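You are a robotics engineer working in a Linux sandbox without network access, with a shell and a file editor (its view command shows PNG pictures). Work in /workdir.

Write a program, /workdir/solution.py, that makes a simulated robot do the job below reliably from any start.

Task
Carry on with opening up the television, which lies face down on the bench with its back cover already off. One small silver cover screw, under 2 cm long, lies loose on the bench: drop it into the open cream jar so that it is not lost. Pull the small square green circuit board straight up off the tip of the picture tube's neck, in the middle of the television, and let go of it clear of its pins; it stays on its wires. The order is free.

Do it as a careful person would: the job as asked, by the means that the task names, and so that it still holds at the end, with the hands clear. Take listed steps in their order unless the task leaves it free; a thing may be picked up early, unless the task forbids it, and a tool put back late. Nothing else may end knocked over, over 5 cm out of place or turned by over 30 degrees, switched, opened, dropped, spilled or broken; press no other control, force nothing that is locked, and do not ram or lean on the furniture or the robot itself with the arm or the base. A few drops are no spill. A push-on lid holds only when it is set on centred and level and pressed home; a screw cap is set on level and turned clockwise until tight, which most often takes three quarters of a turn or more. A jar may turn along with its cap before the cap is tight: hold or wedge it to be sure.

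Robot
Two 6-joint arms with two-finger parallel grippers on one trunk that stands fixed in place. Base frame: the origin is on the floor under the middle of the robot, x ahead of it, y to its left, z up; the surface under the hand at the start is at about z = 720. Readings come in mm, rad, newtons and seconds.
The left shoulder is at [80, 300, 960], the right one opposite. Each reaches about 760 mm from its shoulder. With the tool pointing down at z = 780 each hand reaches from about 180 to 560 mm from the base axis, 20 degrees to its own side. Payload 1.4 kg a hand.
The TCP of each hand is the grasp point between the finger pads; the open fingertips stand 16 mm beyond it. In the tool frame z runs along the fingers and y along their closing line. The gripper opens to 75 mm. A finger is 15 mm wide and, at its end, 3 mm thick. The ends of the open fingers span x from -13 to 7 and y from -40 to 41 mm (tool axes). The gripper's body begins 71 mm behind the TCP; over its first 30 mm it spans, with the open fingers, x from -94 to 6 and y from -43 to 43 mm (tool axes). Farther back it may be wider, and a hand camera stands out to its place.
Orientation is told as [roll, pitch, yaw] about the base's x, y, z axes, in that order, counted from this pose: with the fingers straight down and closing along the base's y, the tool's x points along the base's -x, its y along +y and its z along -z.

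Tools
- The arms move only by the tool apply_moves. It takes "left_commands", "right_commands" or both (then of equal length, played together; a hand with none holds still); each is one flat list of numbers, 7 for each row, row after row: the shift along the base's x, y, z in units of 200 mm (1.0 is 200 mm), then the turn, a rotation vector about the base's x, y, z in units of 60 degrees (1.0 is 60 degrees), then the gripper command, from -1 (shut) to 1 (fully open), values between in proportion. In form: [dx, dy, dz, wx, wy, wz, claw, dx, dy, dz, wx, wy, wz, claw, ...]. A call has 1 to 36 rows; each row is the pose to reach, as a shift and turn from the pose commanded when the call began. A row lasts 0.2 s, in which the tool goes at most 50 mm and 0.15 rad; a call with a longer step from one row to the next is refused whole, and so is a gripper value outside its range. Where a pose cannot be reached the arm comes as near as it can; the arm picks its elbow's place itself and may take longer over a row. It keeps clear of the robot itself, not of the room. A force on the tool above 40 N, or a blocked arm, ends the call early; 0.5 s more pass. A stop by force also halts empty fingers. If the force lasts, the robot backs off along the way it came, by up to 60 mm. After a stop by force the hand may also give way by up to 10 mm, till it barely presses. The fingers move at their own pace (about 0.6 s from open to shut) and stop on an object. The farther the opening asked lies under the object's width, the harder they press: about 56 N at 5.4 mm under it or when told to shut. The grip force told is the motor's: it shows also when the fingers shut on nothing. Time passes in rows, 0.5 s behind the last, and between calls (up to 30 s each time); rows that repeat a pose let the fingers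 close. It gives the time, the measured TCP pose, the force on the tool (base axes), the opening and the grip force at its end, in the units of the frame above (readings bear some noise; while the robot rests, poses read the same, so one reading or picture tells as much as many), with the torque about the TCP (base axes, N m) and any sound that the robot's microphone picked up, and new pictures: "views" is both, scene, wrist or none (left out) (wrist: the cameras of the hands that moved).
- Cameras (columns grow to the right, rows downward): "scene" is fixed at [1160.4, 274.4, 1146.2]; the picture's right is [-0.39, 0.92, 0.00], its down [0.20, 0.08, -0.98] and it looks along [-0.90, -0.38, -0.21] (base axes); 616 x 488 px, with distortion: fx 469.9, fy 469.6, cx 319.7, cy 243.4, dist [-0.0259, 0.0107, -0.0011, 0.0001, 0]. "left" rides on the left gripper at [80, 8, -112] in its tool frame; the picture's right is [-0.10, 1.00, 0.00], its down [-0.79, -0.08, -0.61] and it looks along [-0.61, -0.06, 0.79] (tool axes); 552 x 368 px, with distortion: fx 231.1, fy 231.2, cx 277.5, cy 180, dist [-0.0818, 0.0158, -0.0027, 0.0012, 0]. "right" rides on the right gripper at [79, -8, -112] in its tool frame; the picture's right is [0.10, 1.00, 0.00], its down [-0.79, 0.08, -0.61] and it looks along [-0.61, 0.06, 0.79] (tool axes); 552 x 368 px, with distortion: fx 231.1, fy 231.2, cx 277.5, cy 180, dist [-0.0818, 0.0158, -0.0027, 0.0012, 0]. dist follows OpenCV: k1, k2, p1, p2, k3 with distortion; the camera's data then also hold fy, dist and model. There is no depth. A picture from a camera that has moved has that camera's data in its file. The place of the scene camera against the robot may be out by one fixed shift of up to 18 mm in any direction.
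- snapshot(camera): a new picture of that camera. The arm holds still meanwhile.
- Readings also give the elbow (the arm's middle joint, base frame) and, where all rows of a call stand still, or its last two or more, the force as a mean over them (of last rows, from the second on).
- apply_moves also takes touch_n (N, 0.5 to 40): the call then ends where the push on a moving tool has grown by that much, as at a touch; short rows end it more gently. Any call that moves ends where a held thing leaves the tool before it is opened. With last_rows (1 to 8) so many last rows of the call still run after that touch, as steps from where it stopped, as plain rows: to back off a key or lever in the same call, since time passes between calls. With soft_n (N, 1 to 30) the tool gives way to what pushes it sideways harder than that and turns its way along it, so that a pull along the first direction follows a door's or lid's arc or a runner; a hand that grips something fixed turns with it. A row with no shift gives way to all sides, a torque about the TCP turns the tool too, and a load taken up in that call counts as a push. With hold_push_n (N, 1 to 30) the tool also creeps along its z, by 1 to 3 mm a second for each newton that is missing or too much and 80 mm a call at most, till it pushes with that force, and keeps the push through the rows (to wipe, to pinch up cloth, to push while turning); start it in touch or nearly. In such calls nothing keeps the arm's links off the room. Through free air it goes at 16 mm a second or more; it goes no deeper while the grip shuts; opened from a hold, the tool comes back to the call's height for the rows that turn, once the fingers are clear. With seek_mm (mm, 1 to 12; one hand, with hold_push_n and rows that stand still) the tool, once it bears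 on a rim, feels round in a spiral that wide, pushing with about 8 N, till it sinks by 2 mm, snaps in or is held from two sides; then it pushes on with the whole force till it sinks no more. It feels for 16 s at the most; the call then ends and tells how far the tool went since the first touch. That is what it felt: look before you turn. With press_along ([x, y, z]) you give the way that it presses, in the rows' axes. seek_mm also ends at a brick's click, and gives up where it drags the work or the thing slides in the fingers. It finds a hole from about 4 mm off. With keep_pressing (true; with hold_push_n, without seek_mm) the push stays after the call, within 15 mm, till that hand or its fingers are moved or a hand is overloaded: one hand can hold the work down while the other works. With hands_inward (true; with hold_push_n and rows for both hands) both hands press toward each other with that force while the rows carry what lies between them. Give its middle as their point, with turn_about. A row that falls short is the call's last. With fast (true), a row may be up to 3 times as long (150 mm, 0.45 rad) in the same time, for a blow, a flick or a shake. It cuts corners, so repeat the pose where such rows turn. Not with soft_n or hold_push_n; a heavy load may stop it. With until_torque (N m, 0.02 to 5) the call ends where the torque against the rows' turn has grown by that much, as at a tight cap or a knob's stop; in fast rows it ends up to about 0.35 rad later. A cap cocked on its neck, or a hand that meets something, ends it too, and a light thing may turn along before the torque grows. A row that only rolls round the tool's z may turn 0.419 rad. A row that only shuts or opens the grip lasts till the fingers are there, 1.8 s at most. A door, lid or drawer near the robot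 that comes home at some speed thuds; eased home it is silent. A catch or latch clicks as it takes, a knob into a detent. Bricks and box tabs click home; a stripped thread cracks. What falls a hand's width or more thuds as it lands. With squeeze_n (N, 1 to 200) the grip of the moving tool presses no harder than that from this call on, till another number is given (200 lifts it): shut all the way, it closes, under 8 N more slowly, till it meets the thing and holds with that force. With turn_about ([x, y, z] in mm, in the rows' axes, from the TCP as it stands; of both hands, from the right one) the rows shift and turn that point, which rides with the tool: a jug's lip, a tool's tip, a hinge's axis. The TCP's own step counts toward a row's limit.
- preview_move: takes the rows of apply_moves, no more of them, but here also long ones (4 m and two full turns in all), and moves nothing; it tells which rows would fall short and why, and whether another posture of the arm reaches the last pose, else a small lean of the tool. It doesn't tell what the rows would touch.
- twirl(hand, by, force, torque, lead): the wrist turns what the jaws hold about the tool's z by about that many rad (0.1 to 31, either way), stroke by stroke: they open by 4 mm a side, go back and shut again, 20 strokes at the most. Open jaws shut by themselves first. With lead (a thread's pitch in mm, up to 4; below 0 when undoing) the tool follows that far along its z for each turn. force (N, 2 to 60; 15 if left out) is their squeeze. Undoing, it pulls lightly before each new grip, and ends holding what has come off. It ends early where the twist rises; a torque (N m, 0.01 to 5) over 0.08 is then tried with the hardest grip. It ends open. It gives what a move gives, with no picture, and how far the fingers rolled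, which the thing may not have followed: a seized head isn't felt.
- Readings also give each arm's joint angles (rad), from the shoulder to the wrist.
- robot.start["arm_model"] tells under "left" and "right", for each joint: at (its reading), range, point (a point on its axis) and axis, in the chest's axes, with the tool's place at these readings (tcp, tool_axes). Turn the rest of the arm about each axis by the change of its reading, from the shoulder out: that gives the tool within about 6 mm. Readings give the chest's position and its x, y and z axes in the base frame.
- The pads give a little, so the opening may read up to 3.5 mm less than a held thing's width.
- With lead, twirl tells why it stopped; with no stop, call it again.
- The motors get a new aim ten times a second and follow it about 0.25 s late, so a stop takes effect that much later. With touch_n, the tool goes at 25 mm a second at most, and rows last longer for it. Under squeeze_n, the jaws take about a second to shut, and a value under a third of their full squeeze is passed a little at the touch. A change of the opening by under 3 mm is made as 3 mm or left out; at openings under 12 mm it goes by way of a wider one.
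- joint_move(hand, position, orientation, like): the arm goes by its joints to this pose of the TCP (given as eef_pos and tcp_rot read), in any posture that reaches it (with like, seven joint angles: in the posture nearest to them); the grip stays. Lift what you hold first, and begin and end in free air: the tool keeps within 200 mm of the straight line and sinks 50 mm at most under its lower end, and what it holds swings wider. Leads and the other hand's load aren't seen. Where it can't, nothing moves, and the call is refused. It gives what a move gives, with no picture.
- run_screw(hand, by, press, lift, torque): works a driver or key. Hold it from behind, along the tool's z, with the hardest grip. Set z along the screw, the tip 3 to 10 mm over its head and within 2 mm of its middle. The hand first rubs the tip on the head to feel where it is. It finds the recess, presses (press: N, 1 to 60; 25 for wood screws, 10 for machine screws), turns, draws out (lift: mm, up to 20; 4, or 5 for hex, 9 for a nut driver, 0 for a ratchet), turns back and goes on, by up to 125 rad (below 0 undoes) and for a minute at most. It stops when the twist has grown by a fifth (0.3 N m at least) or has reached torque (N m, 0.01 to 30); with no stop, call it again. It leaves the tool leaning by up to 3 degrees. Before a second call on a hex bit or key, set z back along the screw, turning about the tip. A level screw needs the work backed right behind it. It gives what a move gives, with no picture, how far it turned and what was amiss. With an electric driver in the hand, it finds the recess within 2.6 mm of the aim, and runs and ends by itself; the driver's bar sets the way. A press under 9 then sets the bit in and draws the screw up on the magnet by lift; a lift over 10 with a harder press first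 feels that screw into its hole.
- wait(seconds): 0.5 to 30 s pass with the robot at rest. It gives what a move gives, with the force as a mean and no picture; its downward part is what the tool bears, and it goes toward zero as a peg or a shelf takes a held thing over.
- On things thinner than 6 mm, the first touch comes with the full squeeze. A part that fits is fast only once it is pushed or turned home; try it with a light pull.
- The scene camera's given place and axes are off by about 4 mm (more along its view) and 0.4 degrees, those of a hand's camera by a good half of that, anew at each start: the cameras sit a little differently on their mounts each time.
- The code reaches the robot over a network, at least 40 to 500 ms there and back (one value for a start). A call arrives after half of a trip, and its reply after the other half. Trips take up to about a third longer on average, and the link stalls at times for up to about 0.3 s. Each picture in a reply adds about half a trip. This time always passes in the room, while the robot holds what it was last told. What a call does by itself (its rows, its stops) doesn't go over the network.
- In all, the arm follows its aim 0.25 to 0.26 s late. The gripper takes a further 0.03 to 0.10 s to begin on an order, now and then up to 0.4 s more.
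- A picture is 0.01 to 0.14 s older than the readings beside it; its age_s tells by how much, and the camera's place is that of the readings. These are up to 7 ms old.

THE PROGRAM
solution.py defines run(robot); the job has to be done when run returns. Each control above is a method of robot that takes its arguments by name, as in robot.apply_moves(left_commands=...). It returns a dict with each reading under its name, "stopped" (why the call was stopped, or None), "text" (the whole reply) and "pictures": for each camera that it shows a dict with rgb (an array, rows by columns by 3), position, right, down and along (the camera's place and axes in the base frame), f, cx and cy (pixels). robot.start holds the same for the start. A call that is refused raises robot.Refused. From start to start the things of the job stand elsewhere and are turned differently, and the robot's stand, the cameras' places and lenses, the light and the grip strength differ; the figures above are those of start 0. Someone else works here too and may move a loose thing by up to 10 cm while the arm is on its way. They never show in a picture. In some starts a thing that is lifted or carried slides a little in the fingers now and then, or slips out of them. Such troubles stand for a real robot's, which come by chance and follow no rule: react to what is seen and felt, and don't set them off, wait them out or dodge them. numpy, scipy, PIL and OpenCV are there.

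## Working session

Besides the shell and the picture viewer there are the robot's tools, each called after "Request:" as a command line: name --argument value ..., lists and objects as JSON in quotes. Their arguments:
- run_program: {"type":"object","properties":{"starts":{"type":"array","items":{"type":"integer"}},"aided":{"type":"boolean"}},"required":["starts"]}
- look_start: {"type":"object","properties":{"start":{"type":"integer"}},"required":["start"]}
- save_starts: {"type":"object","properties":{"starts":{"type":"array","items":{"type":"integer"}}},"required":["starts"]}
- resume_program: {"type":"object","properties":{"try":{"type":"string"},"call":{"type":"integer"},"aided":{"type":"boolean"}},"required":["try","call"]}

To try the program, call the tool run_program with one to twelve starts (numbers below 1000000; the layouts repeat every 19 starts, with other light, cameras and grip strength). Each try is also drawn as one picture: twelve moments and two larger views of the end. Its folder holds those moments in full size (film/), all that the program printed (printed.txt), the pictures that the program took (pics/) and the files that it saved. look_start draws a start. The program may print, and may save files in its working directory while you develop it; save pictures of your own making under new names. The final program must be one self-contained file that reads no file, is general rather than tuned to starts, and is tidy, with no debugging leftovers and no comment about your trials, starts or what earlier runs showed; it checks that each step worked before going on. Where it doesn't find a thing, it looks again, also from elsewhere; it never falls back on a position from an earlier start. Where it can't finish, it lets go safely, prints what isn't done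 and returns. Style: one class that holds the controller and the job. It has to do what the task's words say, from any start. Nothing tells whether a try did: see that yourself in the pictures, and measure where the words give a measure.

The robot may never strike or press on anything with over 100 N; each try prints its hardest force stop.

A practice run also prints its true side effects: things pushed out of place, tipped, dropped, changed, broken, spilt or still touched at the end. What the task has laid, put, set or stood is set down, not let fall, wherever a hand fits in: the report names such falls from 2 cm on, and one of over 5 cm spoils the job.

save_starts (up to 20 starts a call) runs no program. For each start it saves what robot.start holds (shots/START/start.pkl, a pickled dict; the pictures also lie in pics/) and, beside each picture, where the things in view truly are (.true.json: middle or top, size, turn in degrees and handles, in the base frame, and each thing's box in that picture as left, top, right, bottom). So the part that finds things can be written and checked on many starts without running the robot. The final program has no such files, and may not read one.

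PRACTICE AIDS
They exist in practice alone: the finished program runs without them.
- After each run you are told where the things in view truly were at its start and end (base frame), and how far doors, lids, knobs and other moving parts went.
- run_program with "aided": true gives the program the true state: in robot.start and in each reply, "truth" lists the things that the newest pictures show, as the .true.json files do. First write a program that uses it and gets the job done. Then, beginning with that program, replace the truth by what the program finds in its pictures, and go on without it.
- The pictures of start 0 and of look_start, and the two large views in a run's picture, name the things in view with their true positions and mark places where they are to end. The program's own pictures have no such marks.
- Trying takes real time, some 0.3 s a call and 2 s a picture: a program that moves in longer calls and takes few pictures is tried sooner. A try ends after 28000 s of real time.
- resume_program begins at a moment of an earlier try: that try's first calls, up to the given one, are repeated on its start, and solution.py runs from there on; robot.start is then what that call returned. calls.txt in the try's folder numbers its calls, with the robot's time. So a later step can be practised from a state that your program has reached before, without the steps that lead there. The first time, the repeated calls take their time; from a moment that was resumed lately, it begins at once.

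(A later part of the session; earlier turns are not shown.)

Request:
run_program --starts '[100,101,102,103,104,105,106,107,108,109]'

```text
start 100: the program ran to its end; ended at 146 s after 84 calls; force stops 0; side effects: none; picture: runs/019_start100/film.png
truly, at the start (base frame, mm): cover screw middle [650.0, 85.0, 728.0], turned -45.0 degrees; screw jar top [451.0, 123.0, 724.0], turned -17.0 degrees; tube neck board middle [577.0, -305.0, 987.0], turned -104.0 degrees; cross-head screwdriver middle [299.0, -213.0, 733.0], turned 69.0 degrees; tube television middle [597.0, -310.0, 878.0], turned -104.0 degrees; cream plastic jar middle [451.0, 123.0, 761.0], turned -17.0 degrees; amber lighter middle [210.0, -402.0, 725.0], turned 71.0 degrees; neck board wires middle [657.0, -335.0, 979.0]; jar lid middle [672.0, 247.0, 727.0], turned -135.0 degrees; glue tube middle [257.0, -546.0, 734.0], turned -70.0 degrees; red battery middle [321.0, -577.0, 725.0], turned 28.0 degrees; insulating tape roll middle [374.0, -635.0, 729.0], turned -135.0 degrees
truly, at the end (base frame, mm): cover screw middle [470.0, 117.0, 727.0], turned -160.0 degrees; screw jar top [451.0, 123.0, 724.0], turned -18.0 degrees; tube neck board middle [659.0, -172.0, 852.0], turned -141.0 degrees; cream plastic jar middle [451.0, 123.0, 761.0], turned -18.0 degrees; neck board wires middle [683.0, -271.0, 932.0]; jar lid middle [672.0, 247.0, 727.0], turned -135.0 degrees; tube television middle [597.0, -310.0, 878.0], turned -104.0 degrees; cross-head screwdriver middle [299.0, -213.0, 733.0], turned 69.0 degrees
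truly, parts that move: yellow notebook cover turns from 0 (shut) to 180 (open) degrees: -0 at the start, -0 to -0 on the way, -0 at the end; blue notebook cover turns from 0 (shut) to 180 (open) degrees: -0 at the start, -0 to -0 on the way, -0 at the end

start 101: the program ran to its end; ended at 141 s after 87 calls; force stops 0; side effects: none; picture: runs/019_start101/film.png
truly, at the start (base frame, mm): cover screw middle [615.0, 49.0, 728.0], turned -45.0 degrees; screw jar top [449.0, 136.0, 724.0], turned 122.0 degrees; tube neck board middle [542.0, -340.0, 987.0], turned -104.0 degrees; tube television middle [561.0, -345.0, 878.0], turned -104.0 degrees; cream plastic jar middle [449.0, 136.0, 761.0], turned 122.0 degrees; cross-head screwdriver middle [264.0, -249.0, 733.0], turned 69.0 degrees; neck board wires middle [621.0, -370.0, 979.0]; lighter spark wheel middle [183.0, -400.0, 725.0], turned to 0.0 degrees (shut 0.0, open 360.0); jar lid middle [636.0, 212.0, 727.0], turned -135.0 degrees; amber lighter middle [174.0, -437.0, 725.0], turned 71.0 degrees; charger circuit board middle [188.0, -552.0, 730.0], turned -160.0 degrees; glue tube middle [222.0, -581.0, 734.0], turned -70.0 degrees; blue mains tester middle [735.0, 77.0, 727.0], turned -132.0 degrees
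truly, at the end (base frame, mm): cover screw middle [449.0, 124.0, 727.0], turned 1.0 degrees; screw jar top [449.0, 136.0, 724.0], turned 122.0 degrees; tube neck board middle [625.0, -208.0, 853.0], turned -144.0 degrees; cream plastic jar middle [449.0, 136.0, 761.0], turned 122.0 degrees; neck board wires middle [648.0, -307.0, 933.0]; jar lid middle [636.0, 212.0, 727.0], turned -135.0 degrees; tube television middle [561.0, -345.0, 878.0], turned -104.0 degrees; cross-head screwdriver middle [264.0, -249.0, 733.0], turned 69.0 degrees
truly, parts that move: lighter spark wheel turns from 0 (shut) to 360 (open) degrees: 0 at the start, 0 to 0 on the way, 0 at the end; yellow notebook cover turns from 0 (shut) to 180 (open) degrees: -0 at the start, -0 to -0 on the way, -0 at the end; blue notebook cover turns from 0 (shut) to 180 (open) degrees: -0 at the start, -0 to -0 on the way, -0 at the end; timer second key slides from 0 (shut) to 2 (open) mm: -0 at the start, -0 to -0 on the way, -0 at the end; timer minute key slides from 0 (shut) to 2 (open) mm: -0 at the start, -0 to -0 on the way, -0 at the end; timer start key slides from 0 (shut) to 2 (open) mm: -0 at the start, -0 to -0 on the way, -0 at the end

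start 102: the program ran to its end; ended at 128 s after 84 calls; force stops 0; side effects: none; picture: runs/019_start102/film.png
truly, at the start (base frame, mm): cover screw middle [580.0, 156.0, 728.0], turned -45.0 degrees; tube neck board middle [507.0, -234.0, 987.0], turned -104.0 degrees; cream plastic jar middle [423.0, 255.0, 761.0], turned -107.0 degrees; cross-head screwdriver middle [229.0, -143.0, 733.0], turned 69.0 degrees; amber lighter middle [139.0, -331.0, 725.0], turned 71.0 degrees; tube television middle [526.0, -239.0, 878.0], turned -104.0 degrees; charger circuit board middle [153.0, -446.0, 730.0], turned -160.0 degrees; glue tube middle [186.0, -475.0, 734.0], turned -70.0 degrees; jar lid middle [601.0, 318.0, 727.0], turned -135.0 degrees; red battery middle [250.0, -507.0, 725.0], turned 28.0 degrees; neck board wires middle [586.0, -264.0, 979.0]; long circuit board middle [139.0, -498.0, 731.0], turned 168.0 degrees; insulating tape roll middle [303.0, -564.0, 729.0], turned -135.0 degrees; paper tape roll middle [239.0, -574.0, 726.0], turned -115.0 degrees; hot-melt glue stick middle [116.0, -517.0, 725.0], turned 108.0 degrees; terminal circuit board middle [17.0, -442.0, 731.0], turned -41.0 degrees
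truly, at the end (base frame, mm): cover screw middle [416.0, 267.0, 727.0], turned -21.0 degrees; screw jar top [423.0, 255.0, 724.0], turned -107.0 degrees; tube neck board middle [590.0, -101.0, 852.0], turned -144.0 degrees; cream plastic jar middle [423.0, 255.0, 761.0], turned -107.0 degrees; neck board wires middle [613.0, -200.0, 932.0]; jar lid middle [601.0, 318.0, 727.0], turned -135.0 degrees; tube television middle [526.0, -239.0, 878.0], turned -104.0 degrees; blue mains tester middle [700.0, 183.0, 727.0], turned -132.0 degrees; cross-head screwdriver middle [229.0, -143.0, 733.0], turned 69.0 degrees
truly, parts that move: yellow notebook cover turns from 0 (shut) to 180 (open) degrees: -0 at the start, -0 to -0 on the way, -0 at the end; blue notebook cover turns from 0 (shut) to 180 (open) degrees: -0 at the start, -0 to -0 on the way, -0 at the end

start 103: the program ran to its end; ended at 142 s after 84 calls; force stops 0; side effects: none; picture: runs/019_start103/film.png
truly, at the start (base frame, mm): cover screw middle [650.0, 85.0, 728.0], turned -45.0 degrees; screw jar top [462.0, 111.0, 724.0], turned 19.0 degrees; tube neck board middle [577.0, -305.0, 987.0], turned -104.0 degrees; cross-head screwdriver middle [299.0, -213.0, 733.0], turned 69.0 degrees; tube television middle [597.0, -310.0, 878.0], turned -104.0 degrees; cream plastic jar middle [462.0, 111.0, 761.0], turned 19.0 degrees; neck board wires middle [657.0, -335.0, 979.0]; jar lid middle [672.0, 247.0, 727.0], turned -135.0 degrees; glue tube middle [257.0, -546.0, 734.0], turned -70.0 degrees; red battery middle [321.0, -577.0, 725.0], turned 28.0 degrees; long circuit board middle [209.0, -568.0, 731.0], turned 168.0 degrees; insulating tape roll middle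 [374.0, -635.0, 729.0], turned -135.0 degrees; hot-melt glue stick middle [186.0, -588.0, 725.0], turned 108.0 degrees; broken circuit board middle [170.0, -597.0, 736.0], turned 37.0 degrees; terminal circuit board middle [87.0, -512.0, 731.0], turned -41.0 degrees
truly, at the end (base frame, mm): cover screw middle [493.0, 116.0, 733.0], turned -142.0 degrees; screw jar top [462.0, 111.0, 724.0], turned 19.0 degrees; tube neck board middle [660.0, -172.0, 852.0], turned -141.0 degrees; cream plastic jar middle [462.0, 111.0, 761.0], turned 19.0 degrees; jar lid middle [672.0, 247.0, 727.0], turned -135.0 degrees; neck board wires middle [684.0, -272.0, 932.0]; tube television middle [597.0, -310.0, 878.0], turned -104.0 degrees
truly, parts that move: yellow notebook cover turns from 0 (shut) to 180 (open) degrees: -0 at the start, -0 to -0 on the way, -0 at the end; blue notebook cover turns from 0 (shut) to 180 (open) degrees: -0 at the start, -0 to -0 on the way, -0 at the end; timer second key slides from 0 (shut) to 2 (open) mm: -0 at the start, -0 to -0 on the way, -0 at the end; timer minute key slides from 0 (shut) to 2 (open) mm: -0 at the start, -0 to -0 on the way, -0 at the end; timer start key slides from 0 (shut) to 2 (open) mm: -0 at the start, -0 to -0 on the way, -0 at the end

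start 104: the program ran to its end; ended at 129 s after 85 calls; force stops 0; side effects: none; picture: runs/019_start104/film.png
truly, at the start (base frame, mm): screw jar top [472.0, 223.0, 724.0], turned 82.0 degrees; tube neck board middle [507.0, -305.0, 987.0], turned -104.0 degrees; cream plastic jar middle [472.0, 223.0, 761.0], turned 82.0 degrees; cross-head screwdriver middle [229.0, -213.0, 733.0], turned 69.0 degrees; tube television middle [526.0, -310.0, 878.0], turned -104.0 degrees; lighter spark wheel middle [148.0, -365.0, 725.0], turned to 0.0 degrees (shut 0.0, open 360.0); jar lid middle [601.0, 247.0, 727.0], turned -135.0 degrees; neck board wires middle [586.0, -335.0, 979.0]; glue tube middle [186.0, -546.0, 734.0], turned -70.0 degrees; red battery middle [250.0, -577.0, 725.0], turned 28.0 degrees; insulating tape roll middle [303.0, -635.0, 729.0], turned -135.0 degrees; blue mains tester middle [700.0, 113.0, 727.0], turned -132.0 degrees
truly, at the end (base frame, mm): cover screw middle [468.0, 233.0, 727.0], turned -32.0 degrees; screw jar top [472.0, 223.0, 724.0], turned 82.0 degrees; tube neck board middle [592.0, -170.0, 851.0], turned -146.0 degrees; cream plastic jar middle [472.0, 223.0, 761.0], turned 82.0 degrees; neck board wires middle [614.0, -269.0, 933.0]; jar lid middle [601.0, 247.0, 727.0], turned -135.0 degrees; tube television middle [526.0, -310.0, 878.0], turned -104.0 degrees; blue mains tester middle [700.0, 113.0, 727.0], turned -132.0 degrees; cross-head screwdriver middle [229.0, -213.0, 733.0], turned 69.0 degrees
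truly, parts that move: lighter spark wheel turns from 0 (shut) to 360 (open) degrees: 0 at the start, 0 to 0 on the way, 0 at the end; yellow notebook cover turns from 0 (shut) to 180 (open) degrees: -0 at the start, -0 to -0 on the way, -0 at the end; timer start key slides from 0 (shut) to 2 (open) mm: -0 at the start, -0 to -0 on the way, -0 at the end; blue notebook cover turns from 0 (shut) to 180 (open) degrees: -0 at the start, -0 to -0 on the way, -0 at the end; timer second key slides from 0 (shut) to 2 (open) mm: -0 at the start, -0 to -0 on the way, -0 at the end; timer minute key slides from 0 (shut) to 2 (open) mm: -0 at the start, -0 to -0 on the way, -0 at the end

start 105: the program ran to its end; ended at 140 s after 85 calls; force stops 0; side effects: none; picture: runs/019_start105/film.png
truly, at the start (base frame, mm): cover screw middle [615.0, 49.0, 728.0], turned -45.0 degrees; screw jar top [415.0, 88.0, 724.0], turned -131.0 degrees; tube neck board middle [542.0, -340.0, 987.0], turned -104.0 degrees; tube television middle [561.0, -345.0, 878.0], turned -104.0 degrees; cross-head screwdriver middle [264.0, -249.0, 733.0], turned 69.0 degrees; cream plastic jar middle [415.0, 88.0, 761.0], turned -131.0 degrees; neck board wires middle [621.0, -370.0, 979.0]; jar lid middle [636.0, 212.0, 727.0], turned -135.0 degrees; amber lighter middle [174.0, -437.0, 725.0], turned 71.0 degrees; charger circuit board middle [188.0, -552.0, 730.0], turned -160.0 degrees; glue tube middle [222.0, -581.0, 734.0], turned -70.0 degrees; glue tube cap middle [165.0, -602.0, 745.0], turned -70.0 degrees; long circuit board middle [174.0, -604.0, 731.0], turned 168.0 degrees; hot-melt glue stick middle [151.0, -623.0, 725.0], turned 108.0 degrees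; blue mains tester middle [735.0, 77.0, 727.0], turned -132.0 degrees
truly, at the end (base frame, mm): cover screw middle [421.0, 96.0, 727.0], turned -107.0 degrees; screw jar top [415.0, 88.0, 724.0], turned -131.0 degrees; tube neck board middle [618.0, -208.0, 853.0], turned -141.0 degrees; cream plastic jar middle [415.0, 88.0, 761.0], turned -131.0 degrees; neck board wires middle [646.0, -307.0, 933.0]; jar lid middle [636.0, 212.0, 727.0], turned -135.0 degrees; tube television middle [561.0, -345.0, 878.0], turned -104.0 degrees; cross-head screwdriver middle [264.0, -249.0, 733.0], turned 69.0 degrees
truly, parts that move: yellow notebook cover turns from 0 (shut) to 180 (open) degrees: -0 at the start, -0 to -0 on the way, -0 at the end; timer start key slides from 0 (shut) to 2 (open) mm: -0 at the start, -0 to -0 on the way, -0 at the end; blue notebook cover turns from 0 (shut) to 180 (open) degrees: -0 at the start, -0 to -0 on the way, -0 at the end; timer second key slides from 0 (shut) to 2 (open) mm: -0 at the start, -0 to -0 on the way, -0 at the end; timer minute key slides from 0 (shut) to 2 (open) mm: -0 at the start, -0 to -0 on the way, -0 at the end

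start 106: the program ran to its end; ended at 137 s after 87 calls; force stops 0; side effects: none; picture: runs/019_start106/film.png
truly, at the start (base frame, mm): cover screw middle [615.0, 120.0, 728.0], turned -45.0 degrees; screw jar top [507.0, 235.0, 724.0], turned 8.0 degrees; tube neck board middle [542.0, -270.0, 987.0], turned -104.0 degrees; tube television middle [561.0, -274.0, 878.0], turned -104.0 degrees; cream plastic jar middle [507.0, 235.0, 761.0], turned 8.0 degrees; cross-head screwdriver middle [264.0, -178.0, 733.0], turned 69.0 degrees; neck board wires middle [621.0, -299.0, 979.0]; jar lid middle [636.0, 283.0, 727.0], turned -135.0 degrees; insulating tape roll middle [339.0, -599.0, 729.0], turned -135.0 degrees; blue mains tester middle [735.0, 148.0, 727.0], turned -132.0 degrees
truly, at the end (base frame, mm): cover screw middle [501.0, 253.0, 727.0], turned 7.0 degrees; screw jar top [507.0, 235.0, 724.0], turned 8.0 degrees; tube neck board middle [618.0, -137.0, 853.0], turned -140.0 degrees; cream plastic jar middle [507.0, 235.0, 761.0], turned 8.0 degrees; neck board wires middle [646.0, -236.0, 933.0]; jar lid middle [636.0, 283.0, 727.0], turned -135.0 degrees; tube television middle [561.0, -274.0, 878.0], turned -104.0 degrees
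truly, parts that move: yellow notebook cover turns from 0 (shut) to 180 (open) degrees: -0 at the start, -0 to -0 on the way, -0 at the end; blue notebook cover turns from 0 (shut) to 180 (open) degrees: -0 at the start, -0 to -0 on the way, -0 at the end

start 107: the program ran to its end; ended at 154 s after 88 calls; force stops 0; side effects: none; picture: runs/019_start107/film.png
truly, at the start (base frame, mm): cover screw middle [615.0, 49.0, 728.0], turned -45.0 degrees; screw jar top [407.0, 93.0, 724.0], turned -77.0 degrees; tube neck board middle [542.0, -340.0, 987.0], turned -104.0 degrees; tube television middle [561.0, -345.0, 878.0], turned -104.0 degrees; cross-head screwdriver middle [264.0, -249.0, 733.0], turned 69.0 degrees; cream plastic jar middle [407.0, 93.0, 761.0], turned -77.0 degrees; neck board wires middle [621.0, -370.0, 979.0]; lighter spark wheel middle [183.0, -400.0, 725.0], turned to 0.0 degrees (shut 0.0, open 360.0); jar lid middle [636.0, 212.0, 727.0], turned -135.0 degrees; amber lighter middle [174.0, -437.0, 725.0], turned 71.0 degrees; blue mains tester middle [735.0, 77.0, 727.0], turned -132.0 degrees
truly, at the end (base frame, mm): cover screw middle [416.0, 91.0, 727.0], turned -53.0 degrees; screw jar top [407.0, 93.0, 724.0], turned -77.0 degrees; tube neck board middle [613.0, -209.0, 854.0], turned -138.0 degrees; cream plastic jar middle [407.0, 93.0, 761.0], turned -77.0 degrees; neck board wires middle [644.0, -308.0, 933.0]; jar lid middle [636.0, 212.0, 727.0], turned -135.0 degrees; tube television middle [561.0, -345.0, 878.0], turned -104.0 degrees; cross-head screwdriver middle [264.0, -249.0, 733.0], turned 69.0 degrees
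truly, parts that move: lighter spark wheel turns from 0 (shut) to 360 (open) degrees: 0 at the start, 0 to 0 on the way, 0 at the end; yellow notebook cover turns from 0 (shut) to 180 (open) degrees: -0 at the start, -0 to -0 on the way, -0 at the end; blue notebook cover turns from 0 (shut) to 180 (open) degrees: -0 at the start, -0 to -0 on the way, -0 at the end; timer start key slides from 0 (shut) to 2 (open) mm: -0 at the start, -0 to -0 on the way, -0 at the end

start 108: the program ran to its end; ended at 130 s after 84 calls; force stops 0; side effects: none; picture: runs/019_start108/film.png
truly, at the start (base frame, mm): cover screw middle [580.0, 156.0, 728.0], turned -45.0 degrees; screw jar top [455.0, 288.0, 724.0], turned -79.0 degrees; tube neck board middle [507.0, -234.0, 987.0], turned -104.0 degrees; cream plastic jar middle [455.0, 288.0, 761.0], turned -79.0 degrees; cross-head screwdriver middle [229.0, -143.0, 733.0], turned 69.0 degrees; tube television middle [526.0, -239.0, 878.0], turned -104.0 degrees; jar lid middle [601.0, 318.0, 727.0], turned -135.0 degrees; glue tube middle [186.0, -475.0, 734.0], turned -70.0 degrees; red battery middle [250.0, -507.0, 725.0], turned 28.0 degrees; neck board wires middle [586.0, -264.0, 979.0]; long circuit board middle [139.0, -498.0, 731.0], turned 168.0 degrees; insulating tape roll middle [303.0, -564.0, 729.0], turned -135.0 degrees; paper tape roll middle [239.0, -574.0, 726.0], turned -115.0 degrees; terminal circuit board middle [17.0, -442.0, 731.0], turned -41.0 degrees; blue mains tester middle [700.0, 183.0, 727.0], turned -132.0 degrees
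truly, at the end (base frame, mm): cover screw middle [444.0, 280.0, 727.0], turned 2.0 degrees; screw jar top [455.0, 288.0, 724.0], turned -79.0 degrees; tube neck board middle [590.0, -100.0, 852.0], turned -144.0 degrees; cream plastic jar middle [455.0, 288.0, 761.0], turned -79.0 degrees; neck board wires middle [613.0, -199.0, 933.0]; jar lid middle [601.0, 318.0, 727.0], turned -135.0 degrees; tube television middle [526.0, -239.0, 878.0], turned -104.0 degrees; blue mains tester middle [700.0, 183.0, 727.0], turned -132.0 degrees
truly, parts that move: yellow notebook cover turns from 0 (shut) to 180 (open) degrees: -0 at the start, -0 to -0 on the way, -0 at the end; blue notebook cover turns from 0 (shut) to 180 (open) degrees: -0 at the start, -0 to -0 on the way, -0 at the end

start 109: the program ran to its end; ended at 166 s after 102 calls; force stops 0; side effects: none; picture: runs/019_start109/film.png
truly, at the start (base frame, mm): cover screw middle [580.0, 14.0, 728.0], turned -45.0 degrees; screw jar top [450.0, 141.0, 724.0], turned -134.0 degrees; tube neck board middle [507.0, -376.0, 987.0], turned -104.0 degrees; cross-head screwdriver middle [229.0, -284.0, 733.0], turned 69.0 degrees; cream plastic jar middle [450.0, 141.0, 761.0], turned -134.0 degrees; tube television middle [526.0, -381.0, 878.0], turned -104.0 degrees; jar lid middle [601.0, 177.0, 727.0], turned -135.0 degrees; amber lighter middle [139.0, -472.0, 725.0], turned 71.0 degrees; neck board wires middle [586.0, -405.0, 979.0]; glue tube middle [186.0, -616.0, 734.0], turned -70.0 degrees; glue tube cap middle [130.0, -637.0, 745.0], turned -70.0 degrees; long circuit board middle [139.0, -639.0, 731.0], turned 168.0 degrees; blue mains tester middle [700.0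, 42.0, 727.0], turned -132.0 degrees; insulating tape roll middle [303.0, -705.0, 729.0], turned -135.0 degrees; terminal circuit board middle [17.0, -583.0, 731.0], turned -41.0 degrees; hot-melt glue stick middle [116.0, -658.0, 725.0], turned 108.0 degrees
truly, at the end (base frame, mm): tube neck board middle [585.0, -243.0, 853.0], turned -142.0 degrees; cream plastic jar middle [450.0, 141.0, 761.0], turned -134.0 degrees; neck board wires middle [611.0, -342.0, 933.0]; jar lid middle [601.0, 177.0, 727.0], turned -135.0 degrees; tube television middle [526.0, -381.0, 878.0], turned -104.0 degrees; cross-head screwdriver middle [229.0, -284.0, 733.0], turned 69.0 degrees
truly, parts that move: yellow notebook cover turns from 0 (shut) to 180 (open) degrees: -0 at the start, -0 to -0 on the way, -0 at the end; blue notebook cover turns from 0 (shut) to 180 (open) degrees: -0 at the start, -0 to -0 on the way, -0 at the end
The screw was let go inside the jar's mouth and isn't on the bench, but doesn't show in the jar.
```

```bash
cd /workdir; ls runs | tail -15; ls runs/019_start109 runs/019_start109/pics runs/019_start109/film; cat runs/019_start109/printed.txt; cat runs/019_start109/calls.txt | tail -30
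```

```text
017_start72
017_start73
018_start74
018_start75
018_start76
019_start100
019_start101
019_start102
019_start103
019_start104
019_start105
019_start106
019_start107
019_start108
019_start109
runs/019_start109:
calls.txt
film
film.png
pics
printed.txt
solution.py

runs/019_start109/film:
00_0s.png
01_12s.png
02_29s.png
03_41s.png
04_54s.png
05_66s.png
06_85s.png
07_97s.png
08_109s.png
09_125s.png
10_150s.png
11_166s.png

runs/019_start109/pics:
000_left.json
000_left.png
000_right.json
000_right.png
000_scene.json
000_scene.png
005_right.json
005_right.png
007_right.json
007_right.png
009_right.json
009_right.png
012_right.json
012_right.png
054_right.json
054_right.png
056_right.json
056_right.png
062_left.json
062_left.png
064_left.json
064_left.png
067_left.json
067_left.png
069_left.json
069_left.png
073_left.json
073_left.png
075_left.json
075_left.png
090_left.json
090_left.png
098_left.json
098_left.png
104_left.json
104_left.png
106_left.json
106_left.png
109_left.json
109_left.png
111_left.json
111_left.png
114_left.json
114_left.png
116_left.json
116_left.png
119_left.json
119_left.png
121_left.json
121_left.png
124_left.json
124_left.png
The screw was let go inside the jar's mouth and isn't on the bench, but doesn't show in the jar.
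73 106.8 s snapshot
74 108.5 s apply_moves
75 110.1 s apply_moves
76 111.7 s apply_moves
77 113.2 s apply_moves
78 114.6 s apply_moves
79 114.7 s snapshot
80 116.5 s apply_moves
81 117.8 s apply_moves
82 118.8 s apply_moves
83 125.0 s apply_moves
84 125.1 s snapshot
85 126.6 s apply_moves
86 126.7 s snapshot
87 132.9 s apply_moves
88 132.9 s snapshot
89 136.2 s apply_moves
90 136.3 s snapshot
91 140.4 s apply_moves
92 140.4 s snapshot
93 144.0 s apply_moves
94 144.1 s snapshot
95 149.5 s apply_moves
96 149.6 s snapshot
97 154.9 s apply_moves
98 155.0 s snapshot
99 159.4 s apply_moves
100 159.5 s snapshot
101 160.6 s apply_moves
102 165.9 s apply_moves
```

```bash
cd /workdir; cat -n solution.py | sed -n 1,420p
```

```text
     1	"""Pull the neck board off the picture tube and drop the loose cover screw into the jar.
     2	
     3	The right hand does the board and the left hand the screw. Each works from its own camera.
     4	As the joint readings are some degrees off, every sighting goes into a fit of the joints'
     5	offsets together with the places of the things, and the hand is steered by that fit.
     6	Lengths are in mm, in the base frame unless said otherwise.
     7	"""
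     8	from types import SimpleNamespace
     9	
    10	import cv2
    11	import numpy as np
    12	from scipy.ndimage import map_coordinates, median_filter
    13	from scipy.optimize import least_squares
    14	from scipy.spatial.transform import Rotation
    15	from scipy.special import erf
    16	
    17	UP = np.array([0.0, 0.0, 1.0])
    18	BENCH_Z = 720.0
    19	ATTEMPTS = 6
    20	
    21	# Sizes of the things.
    22	BOARD_SIZE = np.array([60.0, 64.0])
    23	TV_HALF_SIZE, TV_CASE_HEIGHT = np.array([250.0, 245.0]), 140.0
    24	JAR_HEIGHT, JAR_RADIUS, MOUTH_RADIUS = 83.0, 42.0, 29.2
    25	SCREW_LENGTH, HEAD_RADIUS, SHANK_RADIUS = 17.0, 4.0, 1.7
    26	STANDING_MIDDLE, LYING_MIDDLE = 8.5, 3.0
    27	
    28	# The hand, in its tool frame: the outline of one open finger as its camera sees it, the point
    29	# of the pads that takes the screw, and balls (x, y, z, radius) round the line of sight and the
    30	# hand's bulk at the narrow gap.
    31	FULL_GAP, NARROW_GAP = 75.0, 38.0
    32	FINGER_OUTLINE = np.array([[-32.8, 38.3, -18.6], [-7.6, 38.3, 16.6], [4.9, 38.3, 16.0],
    33	                           [5.3, 40.4, 16.0], [7.1, 44.3, -13.6], [6.5, 52.9, -32.6]])
    34	PINCH, PINCH_HEIGHT = np.array([2.5, 0.0, 14.0]), 3.0
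    35	HAND_BALLS = np.array([[0, 17, 7, 9], [0, -17, 7, 9], [-8, 18, -15, 15], [-8, -18, -15, 15], [-15, 18, -45, 24],
    36	                       [-15, -18, -45, 24], [-18, 26, -88, 26], [-18, -26, -88, 26], [-68, 26, -88, 26],
    37	                       [-68, -26, -88, 26], [-44, 0, -150, 55], [40, 0, -115, 20], [80, 8, -115, 24],
    38	                       [55, 5, -75, 8], [30, 3, -35, 8]])
    39	LEAST_PITCH = 28
    40	JOINT_DOUBT = np.radians([1.0, 1.0, 1.2, 3.0, 2.5, 2.5])
    41	
    42	# Poses (x, y, z, heading, pitch) from which a hand looks over its side of the bench.
    43	LOOKOUTS = {
    44	    "right": [(380, -300, 1130, 0, 40), (360, -230, 1130, -15, 32), (360, -370, 1130, 15, 32)],
    45	    "left": [(370, 260, 950, -20, 28), (480, 190, 910, -20, 30), (420, 100, 940, -10, 28),
    46	             (300, 210, 920, -15, 28), (470, 330, 930, -35, 30), (540, 120, 920, -20, 32)],
    47	}
    48	
    49	
    50	def unit(vector):
    51	    return vector / np.linalg.norm(vector, axis=-1, keepdims=True)
    52	
    53	
    54	def rotation(vector):
    55	    return cv2.Rodrigues(np.asarray(vector, float))[0]
    56	
    57	
    58	def rotation_vector(matrix):
    59	    return Rotation.from_matrix(matrix).as_rotvec()
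    60	
    61	
    62	def yawed(heading):
    63	    return rotation(UP * np.radians(heading))
    64	
    65	
    66	def heading_of(vector):
    67	    return np.degrees(np.arctan2(vector[1], vector[0]))
    68	
    69	
    70	def hand_frame(heading, pitch):
    71	    """Tool axes with the fingers leaning by pitch from straight down toward the heading (degrees)."""
    72	    return yawed(heading) @ rotation([0, -np.radians(pitch), 0]) @ np.diag([-1.0, 1.0, -1.0])
    73	
    74	
    75	def project(view, points):
    76	    """Pixels at which the points show; those well outside the field of view land off the picture."""
    77	    local = (np.atleast_2d(points) - view.origin) @ view.axes.T
    78	    x, y = (local[:, :2] / np.maximum(local[:, 2:], 1e-3)).T
    79	    k1, k2, p1, p2 = view.dist[:4]
    80	    r2 = x * x + y * y
    81	    radial = 1 + k1 * r2 + k2 * r2 ** 2
    82	    bent = np.c_[x * radial + 2 * p1 * x * y + p2 * (r2 + 2 * x * x),
    83	                 y * radial + 2 * p2 * x * y + p1 * (r2 + 2 * y * y)]
    84	    return np.where(r2[:, None] < 3, bent * np.diag(view.lens)[:2] + view.lens[:2, 2], -1000.0)
    85	
    86	
    87	def rays(view, pixels):
    88	    pixels = np.array(pixels, float).reshape(-1, 1, 2)
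    89	    flat = cv2.undistortPoints(pixels, view.lens, view.dist)[:, 0]
    90	    return unit(np.c_[flat, np.ones(len(flat))] @ view.axes)
    91	
    92	
    93	def fit_outline(image, outline, doubt, reaches, least_step):
    94	    """Lay a model's outline on the edges at which the image brightens toward the outline's normals.
    95	
    96	    outline(parameters) gives pixels and normals. Returns the parameters and the share of the
    97	    outline that lies on an edge.
    98	    """
    99	    parameters = np.zeros(len(doubt))
   100	    for reach in reaches:
   101	        pixels, normals = outline(parameters)
   102	        steps = np.arange(-reach - 1, reach + 1.01, 0.25)
   103	        probes = pixels[:, None] + normals[:, None] * steps[:, None]
   104	        profiles = np.mean([map_coordinates(image, (probes + side * normals[:, None, ::-1] * [1, -1]).T[::-1],
   105	                                            order=1, mode="nearest").T for side in (-1, 0, 1)], axis=0)
   106	        rise = profiles[:, 8:] - profiles[:, :-8]
   107	        edges = pixels + normals * steps[4:-4][rise.argmax(1), None]
   108	        seen = (rise.max(1) > least_step) & (edges.min(1) > 2)
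   109	        fit = least_squares(lambda p: np.r_[((outline(p)[0] - edges) * normals).sum(1) * seen, p / doubt],
   110	                            parameters, loss="soft_l1", f_scale=0.4)
   111	        parameters = fit.x
   112	    return parameters, np.mean(seen & (np.abs(fit.fun[:len(seen)]) < 0.9))
   113	
   114	
   115	def seen_edges(view, points, tangents, inside=None):
   116	    """Pixels and normals of edge points; the normals point toward the pixel of inside, if given."""
   117	    pixels = project(view, points)
   118	    along = project(view, points + tangents) - pixels
   119	    normals = unit(np.c_[along[:, 1], -along[:, 0]] + 1e-9)
   120	    if inside is not None:
   121	        normals *= np.sign(((project(view, inside) - pixels) * normals).sum(1, keepdims=True))
   122	    return pixels, normals
   123	
   124	
   125	class TelevisionJob:
   126	    def __init__(self, robot):
   127	        self.robot = robot
   128	        self.readings = dict(robot.start)
   129	        self.left, self.right = self.describe_arm("left"), self.describe_arm("right")
   130	        self.seat = None
   131	        self.board_pulled = False
   132	        self.jar = None
   133	        self.pickup = None
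   134	
   135	    def run(self):
   136	        self.attempt(self.remove_board, self.right, "the neck board is not off the tube")
   137	        self.attempt(self.stow_screw, self.left, "the cover screw is not in the jar")
   138	
   139	    def attempt(self, step, arm, undone):
   140	        """Try a step till it reports no trouble, and leave the hand empty and clear."""
   141	        for _ in range(ATTEMPTS):
   142	            try:
   143	                step()
   144	                break
   145	            except (RuntimeError, self.robot.Refused) as trouble:
   146	                print(f"{arm.name} hand: {trouble}")
   147	                self.withdraw(arm)
   148	        else:
   149	            print(f"Not done: {undone}.")
   150	        self.withdraw(arm, for_good=True)
   151	
   152	    # Arms
   153	
   154	    def describe_arm(self, name):
   155	        start = self.robot.start
   156	        model, picture = start["arm_model"][name], start["pictures"][name]
   157	        chest, chest_axes = np.array(start["chest position"]), np.array(start["chest axes"])
   158	        joints = [i for i, (low, high) in enumerate(model["range"]) if high > low]
   159	        tool = Rotation.from_euler("xyz", start[f"{name}_tcp_rot"]).as_matrix() @ hand_frame(0, 0)
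   160	        return SimpleNamespace(
   161	            name=name, joints=joints, rest=np.array(model["at"])[joints], limits=np.array(model["range"])[joints],
   162	            pivots=np.array(model["point"])[joints] @ chest_axes + chest,
   163	            axes=unit(np.array(model["axis"])[joints] @ chest_axes),
   164	            tcp=np.array(model["tcp"]) @ chest_axes + chest, tool=(np.array(model["tool_axes"]) @ chest_axes).T,
   165	            nominal_eye=(np.array(picture["position"]) - start[f"{name}_eef_pos"]) @ tool, eye_shift=np.zeros(3),
   166	            eye_axes=np.array([picture[axis] for axis in ("right", "down", "along")]) @ tool,
   167	            backdrop=picture["rgb"].mean(2), offsets=np.zeros(6), bench=BENCH_Z, things=[], opening=FULL_GAP)
   168	
   169	    @staticmethod
   170	    def forward(arm, angles):
   171	        """The TCP, the tool's axes, and the joints' pivots and axes at these joint angles."""
   172	        turn, shift, pivots, axes = np.eye(3), np.zeros(3), [], []
   173	        for pivot, axis, angle in zip(arm.pivots, arm.axes, angles - arm.rest):
   174	            pivots.append(turn @ pivot + shift)
   175	            axes.append(turn @ axis)
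   176	            turn = turn @ rotation(axis * angle)
   177	            shift = pivots[-1] - turn @ pivot
   178	        return turn @ arm.tcp + shift, turn @ arm.tool, np.array(pivots), np.array(axes)
   179	
   180	    def inverse(self, arm, position, frame):
   181	        """The joint readings at which the tool truly has this pose, or None if it is out of reach."""
   182	        angles = arm.rest.copy()
   183	        for _ in range(40):
   184	            tcp, tool, pivots, axes = self.forward(arm, angles + arm.offsets)
   185	            error = np.r_[position - tcp, 200 * rotation_vector(frame @ tool.T)]
   186	            if np.linalg.norm(error) < 0.05:
   187	                return angles
   188	            jacobian = np.c_[np.cross(axes, tcp - pivots), 200 * axes].T
   189	            step = np.linalg.solve(jacobian.T @ jacobian + 25 * np.eye(6), jacobian.T @ error)
   190	            angles = np.clip(angles + step / max(1, np.abs(step).max() / 0.3), *(arm.limits + [0.05, -0.05]).T)
   191	        return None
   192	
   193	    @staticmethod
   194	    def outward(arm, position):
   195	        return unit((position - arm.pivots[0]) * [1, 1, 0])
   196	
   197	    def leaning(self, arm, position, heading, pitch):
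   198	        """Tool axes with this pitch, or with as much more as it takes to reach the position with room to spare."""
   199	        beyond = position + 12 * self.outward(arm, position)
   200	        while pitch < 60 and self.inverse(arm, beyond, hand_frame(heading, pitch)) is None:
   201	            pitch += 3
   202	        return hand_frame(heading, pitch)
   203	
   204	    def angles(self, arm):
   205	        return np.array(self.readings[f"{arm.name}_joint angles"])[arm.joints]
   206	
   207	    def pose(self, arm):
   208	        return self.forward(arm, self.angles(arm) + arm.offsets)[:2]
   209	
   210	    def gap(self, arm):
   211	        return self.readings[f"{arm.name}_finger_gap"]
   212	
   213	    def shift(self, arm, shift, turn=(0, 0, 0), pace=30.0, rests=1, **options):
   214	        """Move straight by at most pace mm a row."""
   215	        count = int(max(1, np.ceil(np.linalg.norm(shift) / pace), np.ceil(np.linalg.norm(turn) / 0.12)))
   216	        count = min(count, 36 - rests)
   217	        whole = np.r_[np.divide(shift, 200), np.divide(turn, np.radians(60))]
   218	        rows = [[*(whole * min(row / count, 1)), 2 * arm.opening / FULL_GAP - 1] for row in range(1, count + rests + 1)]
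   219	        reply = self.robot.apply_moves(**{f"{arm.name}_commands": np.ravel(rows).tolist()}, views="none", **options)
   220	        self.readings.update(reply)
   221	        if reply["stopped"]:
   222	            raise RuntimeError(f"the move was stopped ({reply['stopped']})")
   223	
   224	    def move(self, arm, position, frame, pace=30.0):
   225	        """Go to a true pose, and rest the longer the more the wrist has turned, as the hand trails its readings."""
   226	        goal = self.inverse(arm, position, frame)
   227	        if goal is None:
   228	            raise RuntimeError("a pose is out of reach")
   229	        (here, tool), (there, turned) = self.forward(arm, self.angles(arm))[:2], self.forward(arm, goal)[:2]
   230	        wrist_turn = np.degrees(np.abs(goal - self.angles(arm))[3:].max())
   231	        self.shift(arm, there - here, rotation_vector(turned @ tool.T), pace, int(np.clip(wrist_turn / 2.5, 2, 14)))
   232	
   233	    def grip(self, arm, opening):
   234	        arm.opening = opening
   235	        self.shift(arm, np.zeros(3), rests=3)
   236	
   237	    def lower(self, arm, point, goal, step):
   238	        """Step a point of the tool down onto goal, or till the hand bears on something.
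   239	
   240	        Returns how far above the goal the point has come to rest.
   241	        """
   242	        lag, lowest = 0, self.pose(arm)[0][2]
   243	        for _ in range(40):
   244	            tcp, tool = self.pose(arm)
   245	            error = goal - tcp - tool @ point
   246	            if error[2] > -1 or lag > 14:
   247	                break
   248	            drop = np.clip(-error[2], 2.5, step)
   249	            self.shift(arm, [*0.6 * error[:2] * (lag < 7), -drop], pace=4.0)
   250	            gained = max(0, lowest - self.pose(arm)[0][2])
   251	            lag, lowest = max(0, 0.9 * lag + drop - gained), lowest - gained
   252	        return -error[2]
   253	
   254	    def rise(self, arm, height, pace=20.0):
   255	        for _ in range(3):
   256	            missing = height - self.pose(arm)[0][2]
   257	            if missing > 6:
   258	                self.shift(arm, UP * missing, pace=pace)
   259	
   260	    def go_to_lookout(self, arm, lookout):
   261	        self.move(arm, np.array(lookout[:3], float), hand_frame(*lookout[3:]), pace=40.0)
   262	
   263	    def leave_television(self):
   264	        """If the right hand is below the tube's tip, draw it back from the neck before it rises."""
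   265	        if self.pose(self.right)[0][2] < BENCH_Z + 250:
   266	            self.shift(self.right, [-50, 0, 30])
   267	            self.shift(self.right, [0, 0, 120], [0, -np.radians(10), 0])
   268	
   269	    def withdraw(self, arm, for_good=False):
   270	        """Bring the hand up clear of the work; for good, also empty and back to its first lookout."""
   271	        try:
   272	            if arm is self.left:
   273	                self.rise(arm, arm.bench + JAR_HEIGHT + 55)
   274	                if for_good and self.holds_screw():
   275	                    self.put_screw_back()
   276	            elif self.seat is not None and (for_good or not self.holds_board()):
   277	                self.grip(arm, FULL_GAP)
   278	                self.rise(arm, self.seat.position[2] + 50)
   279	            if for_good:
   280	                self.go_to_lookout(arm, LOOKOUTS[arm.name][0])
   281	        except (RuntimeError, self.robot.Refused) as trouble:
   282	            print(f"{arm.name} hand, withdrawing: {trouble}")
   283	
   284	    # Cameras and the fit of what they saw
   285	
   286	    def look(self, arm):
   287	        picture = self.robot.snapshot(camera=arm.name)["pictures"][arm.name]
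   288	        view = SimpleNamespace(
   289	            rgb=picture["rgb"], grey=picture["rgb"].mean(2), dist=np.array(picture["dist"], float),
   290	            lens=np.array([[picture["f"], 0, picture["cx"]], [0, picture["fy"], picture["cy"]], [0, 0, 1.0]]),
   291	            angles=self.angles(arm))
   292	        if self.gap(arm) > FULL_GAP - 0.5:
   293	            self.calibrate_eye(arm, view)
   294	        return self.place_view(arm, view)
   295	
   296	    def place_view(self, arm, view):
   297	        tcp, view.tool = self.forward(arm, view.angles + arm.offsets)[:2]
   298	        view.origin, view.axes = tcp + view.tool @ (arm.nominal_eye + arm.eye_shift), arm.eye_axes @ view.tool.T
   299	        return view
   300	
   301	    @staticmethod
   302	    def calibrate_eye(arm, view):
   303	        """Find where the camera sits on the hand, from the dark open fingers against the brightest backdrop."""
   304	        arm.backdrop = np.maximum(arm.backdrop, view.grey)
   305	        shares = [(side, (i + 0.5) / count) for side, count in enumerate((8, 4, 2, 6, 8)) for i in range(count)]
   306	        spans = np.diff(FINGER_OUTLINE, axis=0)
   307	        points = np.array([FINGER_OUTLINE[side] + share * spans[side] for side, share in shares])
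   308	        tangents = unit(spans[[side for side, _ in shares]])
   309	        points, tangents = np.r_[points, points * [1, -1, 1]], np.r_[tangents, tangents * [-1, 1, -1]]
   310	        eye = SimpleNamespace(origin=arm.nominal_eye, axes=arm.eye_axes, lens=view.lens, dist=view.dist)
   311	        image = np.log(cv2.GaussianBlur(arm.backdrop, (0, 0), 0.7) + 10)
   312	        shift, share = fit_outline(image, lambda p: seen_edges(eye, points - p, tangents),
   313	                                   np.full(3, 4.0), (9, 5, 3, 2), 0.15)
   314	        if share > 0.6:
   315	            arm.eye_shift = shift
   316	
   317	    def record(self, arm, thing, view, found):
   318	        """Add a sighting to a thing and refit. A sighting that doesn't agree begins a new thing, as it has moved.
   319	
   320	        found holds the position, the share by which its range is in doubt and, where they are known,
   321	        the thing's upward axis and its height over the bench with that height's doubt.
   322	        """
   323	        offset = view.tool.T @ (found.position - view.origin)
   324	        sighting = SimpleNamespace(angles=view.angles, ray=unit(offset), range=np.linalg.norm(offset),
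   325	                                   doubt=found.doubt, up=None if found.up is None else view.tool.T @ found.up)
   326	        if thing is not None:
   327	            before = self.refit(arm)
   328	            thing.sightings = thing.sightings[-11:] + [sighting]
   329	            if self.refit(arm) - before > 20:
   330	                thing.sightings.pop()
   331	                thing = None
   332	        if thing is None:
   333	            thing = SimpleNamespace(position=found.position, height=found.height, sightings=[sighting])
   334	            arm.things.append(thing)
   335	            self.refit(arm)
   336	        self.place_view(arm, view)
   337	        thing.seen_from = view.origin
   338	        thing.last_seen = view.origin + view.tool @ sighting.ray * np.linalg.norm(thing.position - view.origin)
   339	        return thing
   340	
   341	    def refit(self, arm):
   342	        """Fit the joints' offsets, the bench's height and the things' places to all sightings; returns the cost."""
   343	        def misfit(values):
   344	            offsets, bench = values[:6] * JOINT_DOUBT, values[6]
   345	            parts = [values[:6], [(bench - BENCH_Z) / 4]]
   346	            for thing, position in zip(arm.things, values[7:].reshape(-1, 3)):
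   347	                if thing.height is not None:
   348	                    height, doubt = thing.height
   349	                    parts.append([(position[2] - bench - height) / doubt])
   350	                for sighting in thing.sightings:
   351	                    tcp, tool = self.forward(arm, sighting.angles + offsets)[:2]
   352	                    offset = tool.T @ (position - tcp) - arm.nominal_eye - arm.eye_shift
   353	                    parts += [(unit(offset) - sighting.ray) / np.radians(0.4),
   354	                              [np.log(np.linalg.norm(offset) / sighting.range) / sighting.doubt]]
   355	                    if sighting.up is not None:
   356	                        parts.append((tool @ sighting.up)[:2] / np.radians(1.2))
   357	            return np.concatenate(parts)
   358	
   359	        fit = least_squares(misfit, np.r_[arm.offsets / JOINT_DOUBT, arm.bench, *[t.position for t in arm.things]],
   360	                            x_scale="jac", ftol=1e-4)
   361	        arm.offsets, arm.bench = fit.x[:6] * JOINT_DOUBT, fit.x[6]
   362	        for thing, position in zip(arm.things, fit.x[7:].reshape(-1, 3)):
   363	            thing.position = position
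   364	        return fit.cost
   365	
   366	    # The neck board
   367	
   368	    @staticmethod
   369	    def green_squares(view):
   370	        """Middle and heading of each green patch, taken as a level square of the board's size."""
   371	        red, green, blue = cv2.GaussianBlur(view.rgb.astype(np.float32), (0, 0), 1.0).transpose(2, 0, 1)
   372	        mask = ((np.minimum(green - red, 1.5 * (green - blue)) > 0.1 * green + 3) & (green > 35)).astype(np.uint8)
   373	        mask = cv2.morphologyEx(mask, cv2.MORPH_OPEN, np.ones((3, 3), np.uint8))
   374	        mask = cv2.morphologyEx(mask, cv2.MORPH_CLOSE, np.ones((5, 5), np.uint8))
   375	        for contour in cv2.findContours(mask, cv2.RETR_EXTERNAL, cv2.CHAIN_APPROX_SIMPLE)[0]:
   376	            hull = cv2.convexHull(contour)
   377	            corners = rays(view, hull)
   378	            if cv2.contourArea(hull) > 150 and corners[:, 2].max() < -0.1:
   379	                middle, sides, angle = cv2.minAreaRect((corners[:, :2] / -corners[:, 2:]).astype(np.float32))
   380	                depth = np.sqrt(BOARD_SIZE.prod() / np.prod(sides))
   381	                yield view.origin + depth * np.array([*middle, -1]), (angle + 45) % 90 - 45
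   382	
   383	    @staticmethod
   384	    def fit_board(view, middle, heading):
   385	        rgb = cv2.GaussianBlur(view.rgb.astype(np.float32), (0, 0), 0.7)
   386	        greenness = rgb[..., 1] - rgb[..., 0] + 0.12 * np.minimum(rgb[..., 1], 130)
   387	        run, one = np.linspace(-0.9, 0.9, 19), np.ones(19)
   388	        border = np.r_[np.c_[one, run], np.c_[-one, run], np.c_[run, one], np.c_[run, -one]] * BOARD_SIZE / 2
   389	        tangents = np.repeat([[0, 1], [0, 1], [1, 0], [1, 0]], 19, axis=0)
   390	
   391	        def frame(p):
   392	            return rotation(np.radians(p[3:])) @ yawed(heading)
   393	
   394	        def outline(p):
   395	            plane = frame(p)[:, :2].T
   396	            return seen_edges(view, middle + p[:3] + border @ plane, tangents @ plane, middle + p[:3])
   397	
   398	        p, share = fit_outline(greenness, outline, np.array([100, 100, 100, 8, 8, 50.0]), (8, 5, 3, 2), 4)
   399	        return SimpleNamespace(position=middle + p[:3], up=frame(p)[:, 2], heading=heading_of(frame(p)[:, 0]),
   400	                               height=None, doubt=0.012, share=share)
   401	
   402	    def sight_board(self, board=None):
   403	        """Look for the board high above the bench, near where it was if that is known."""
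   404	        view = self.look(self.right)
   405	        guesses = list(self.green_squares(view)) + ([(board.last_seen, board.heading)] if board else [])
   406	        fits = [self.fit_board(view, *guess) for guess in guesses]
   407	        fits = [fit for fit in fits if fit.share > 0.65 and fit.up[2] > 0.85 and 200 < fit.position[2] - BENCH_Z < 350
   408	                and (board is None or np.linalg.norm(fit.position - board.position) < 45)]
   409	        if not fits:
   410	            return None
   411	        found = max(fits, key=lambda fit: fit.share)
   412	        edge = view.tool.T @ yawed(found.heading)[:, 0]
   413	        board = self.record(self.right, board, view, found)
   414	        board.heading = heading_of(view.tool @ edge)
   415	        return board
   416	
   417	    def board_frame(self, board):
   418	        return self.leaning(self.right, board.position + 85 * UP, board.heading, 36)
   419	
   420	    def hover_over_board(self, board, offset):
```

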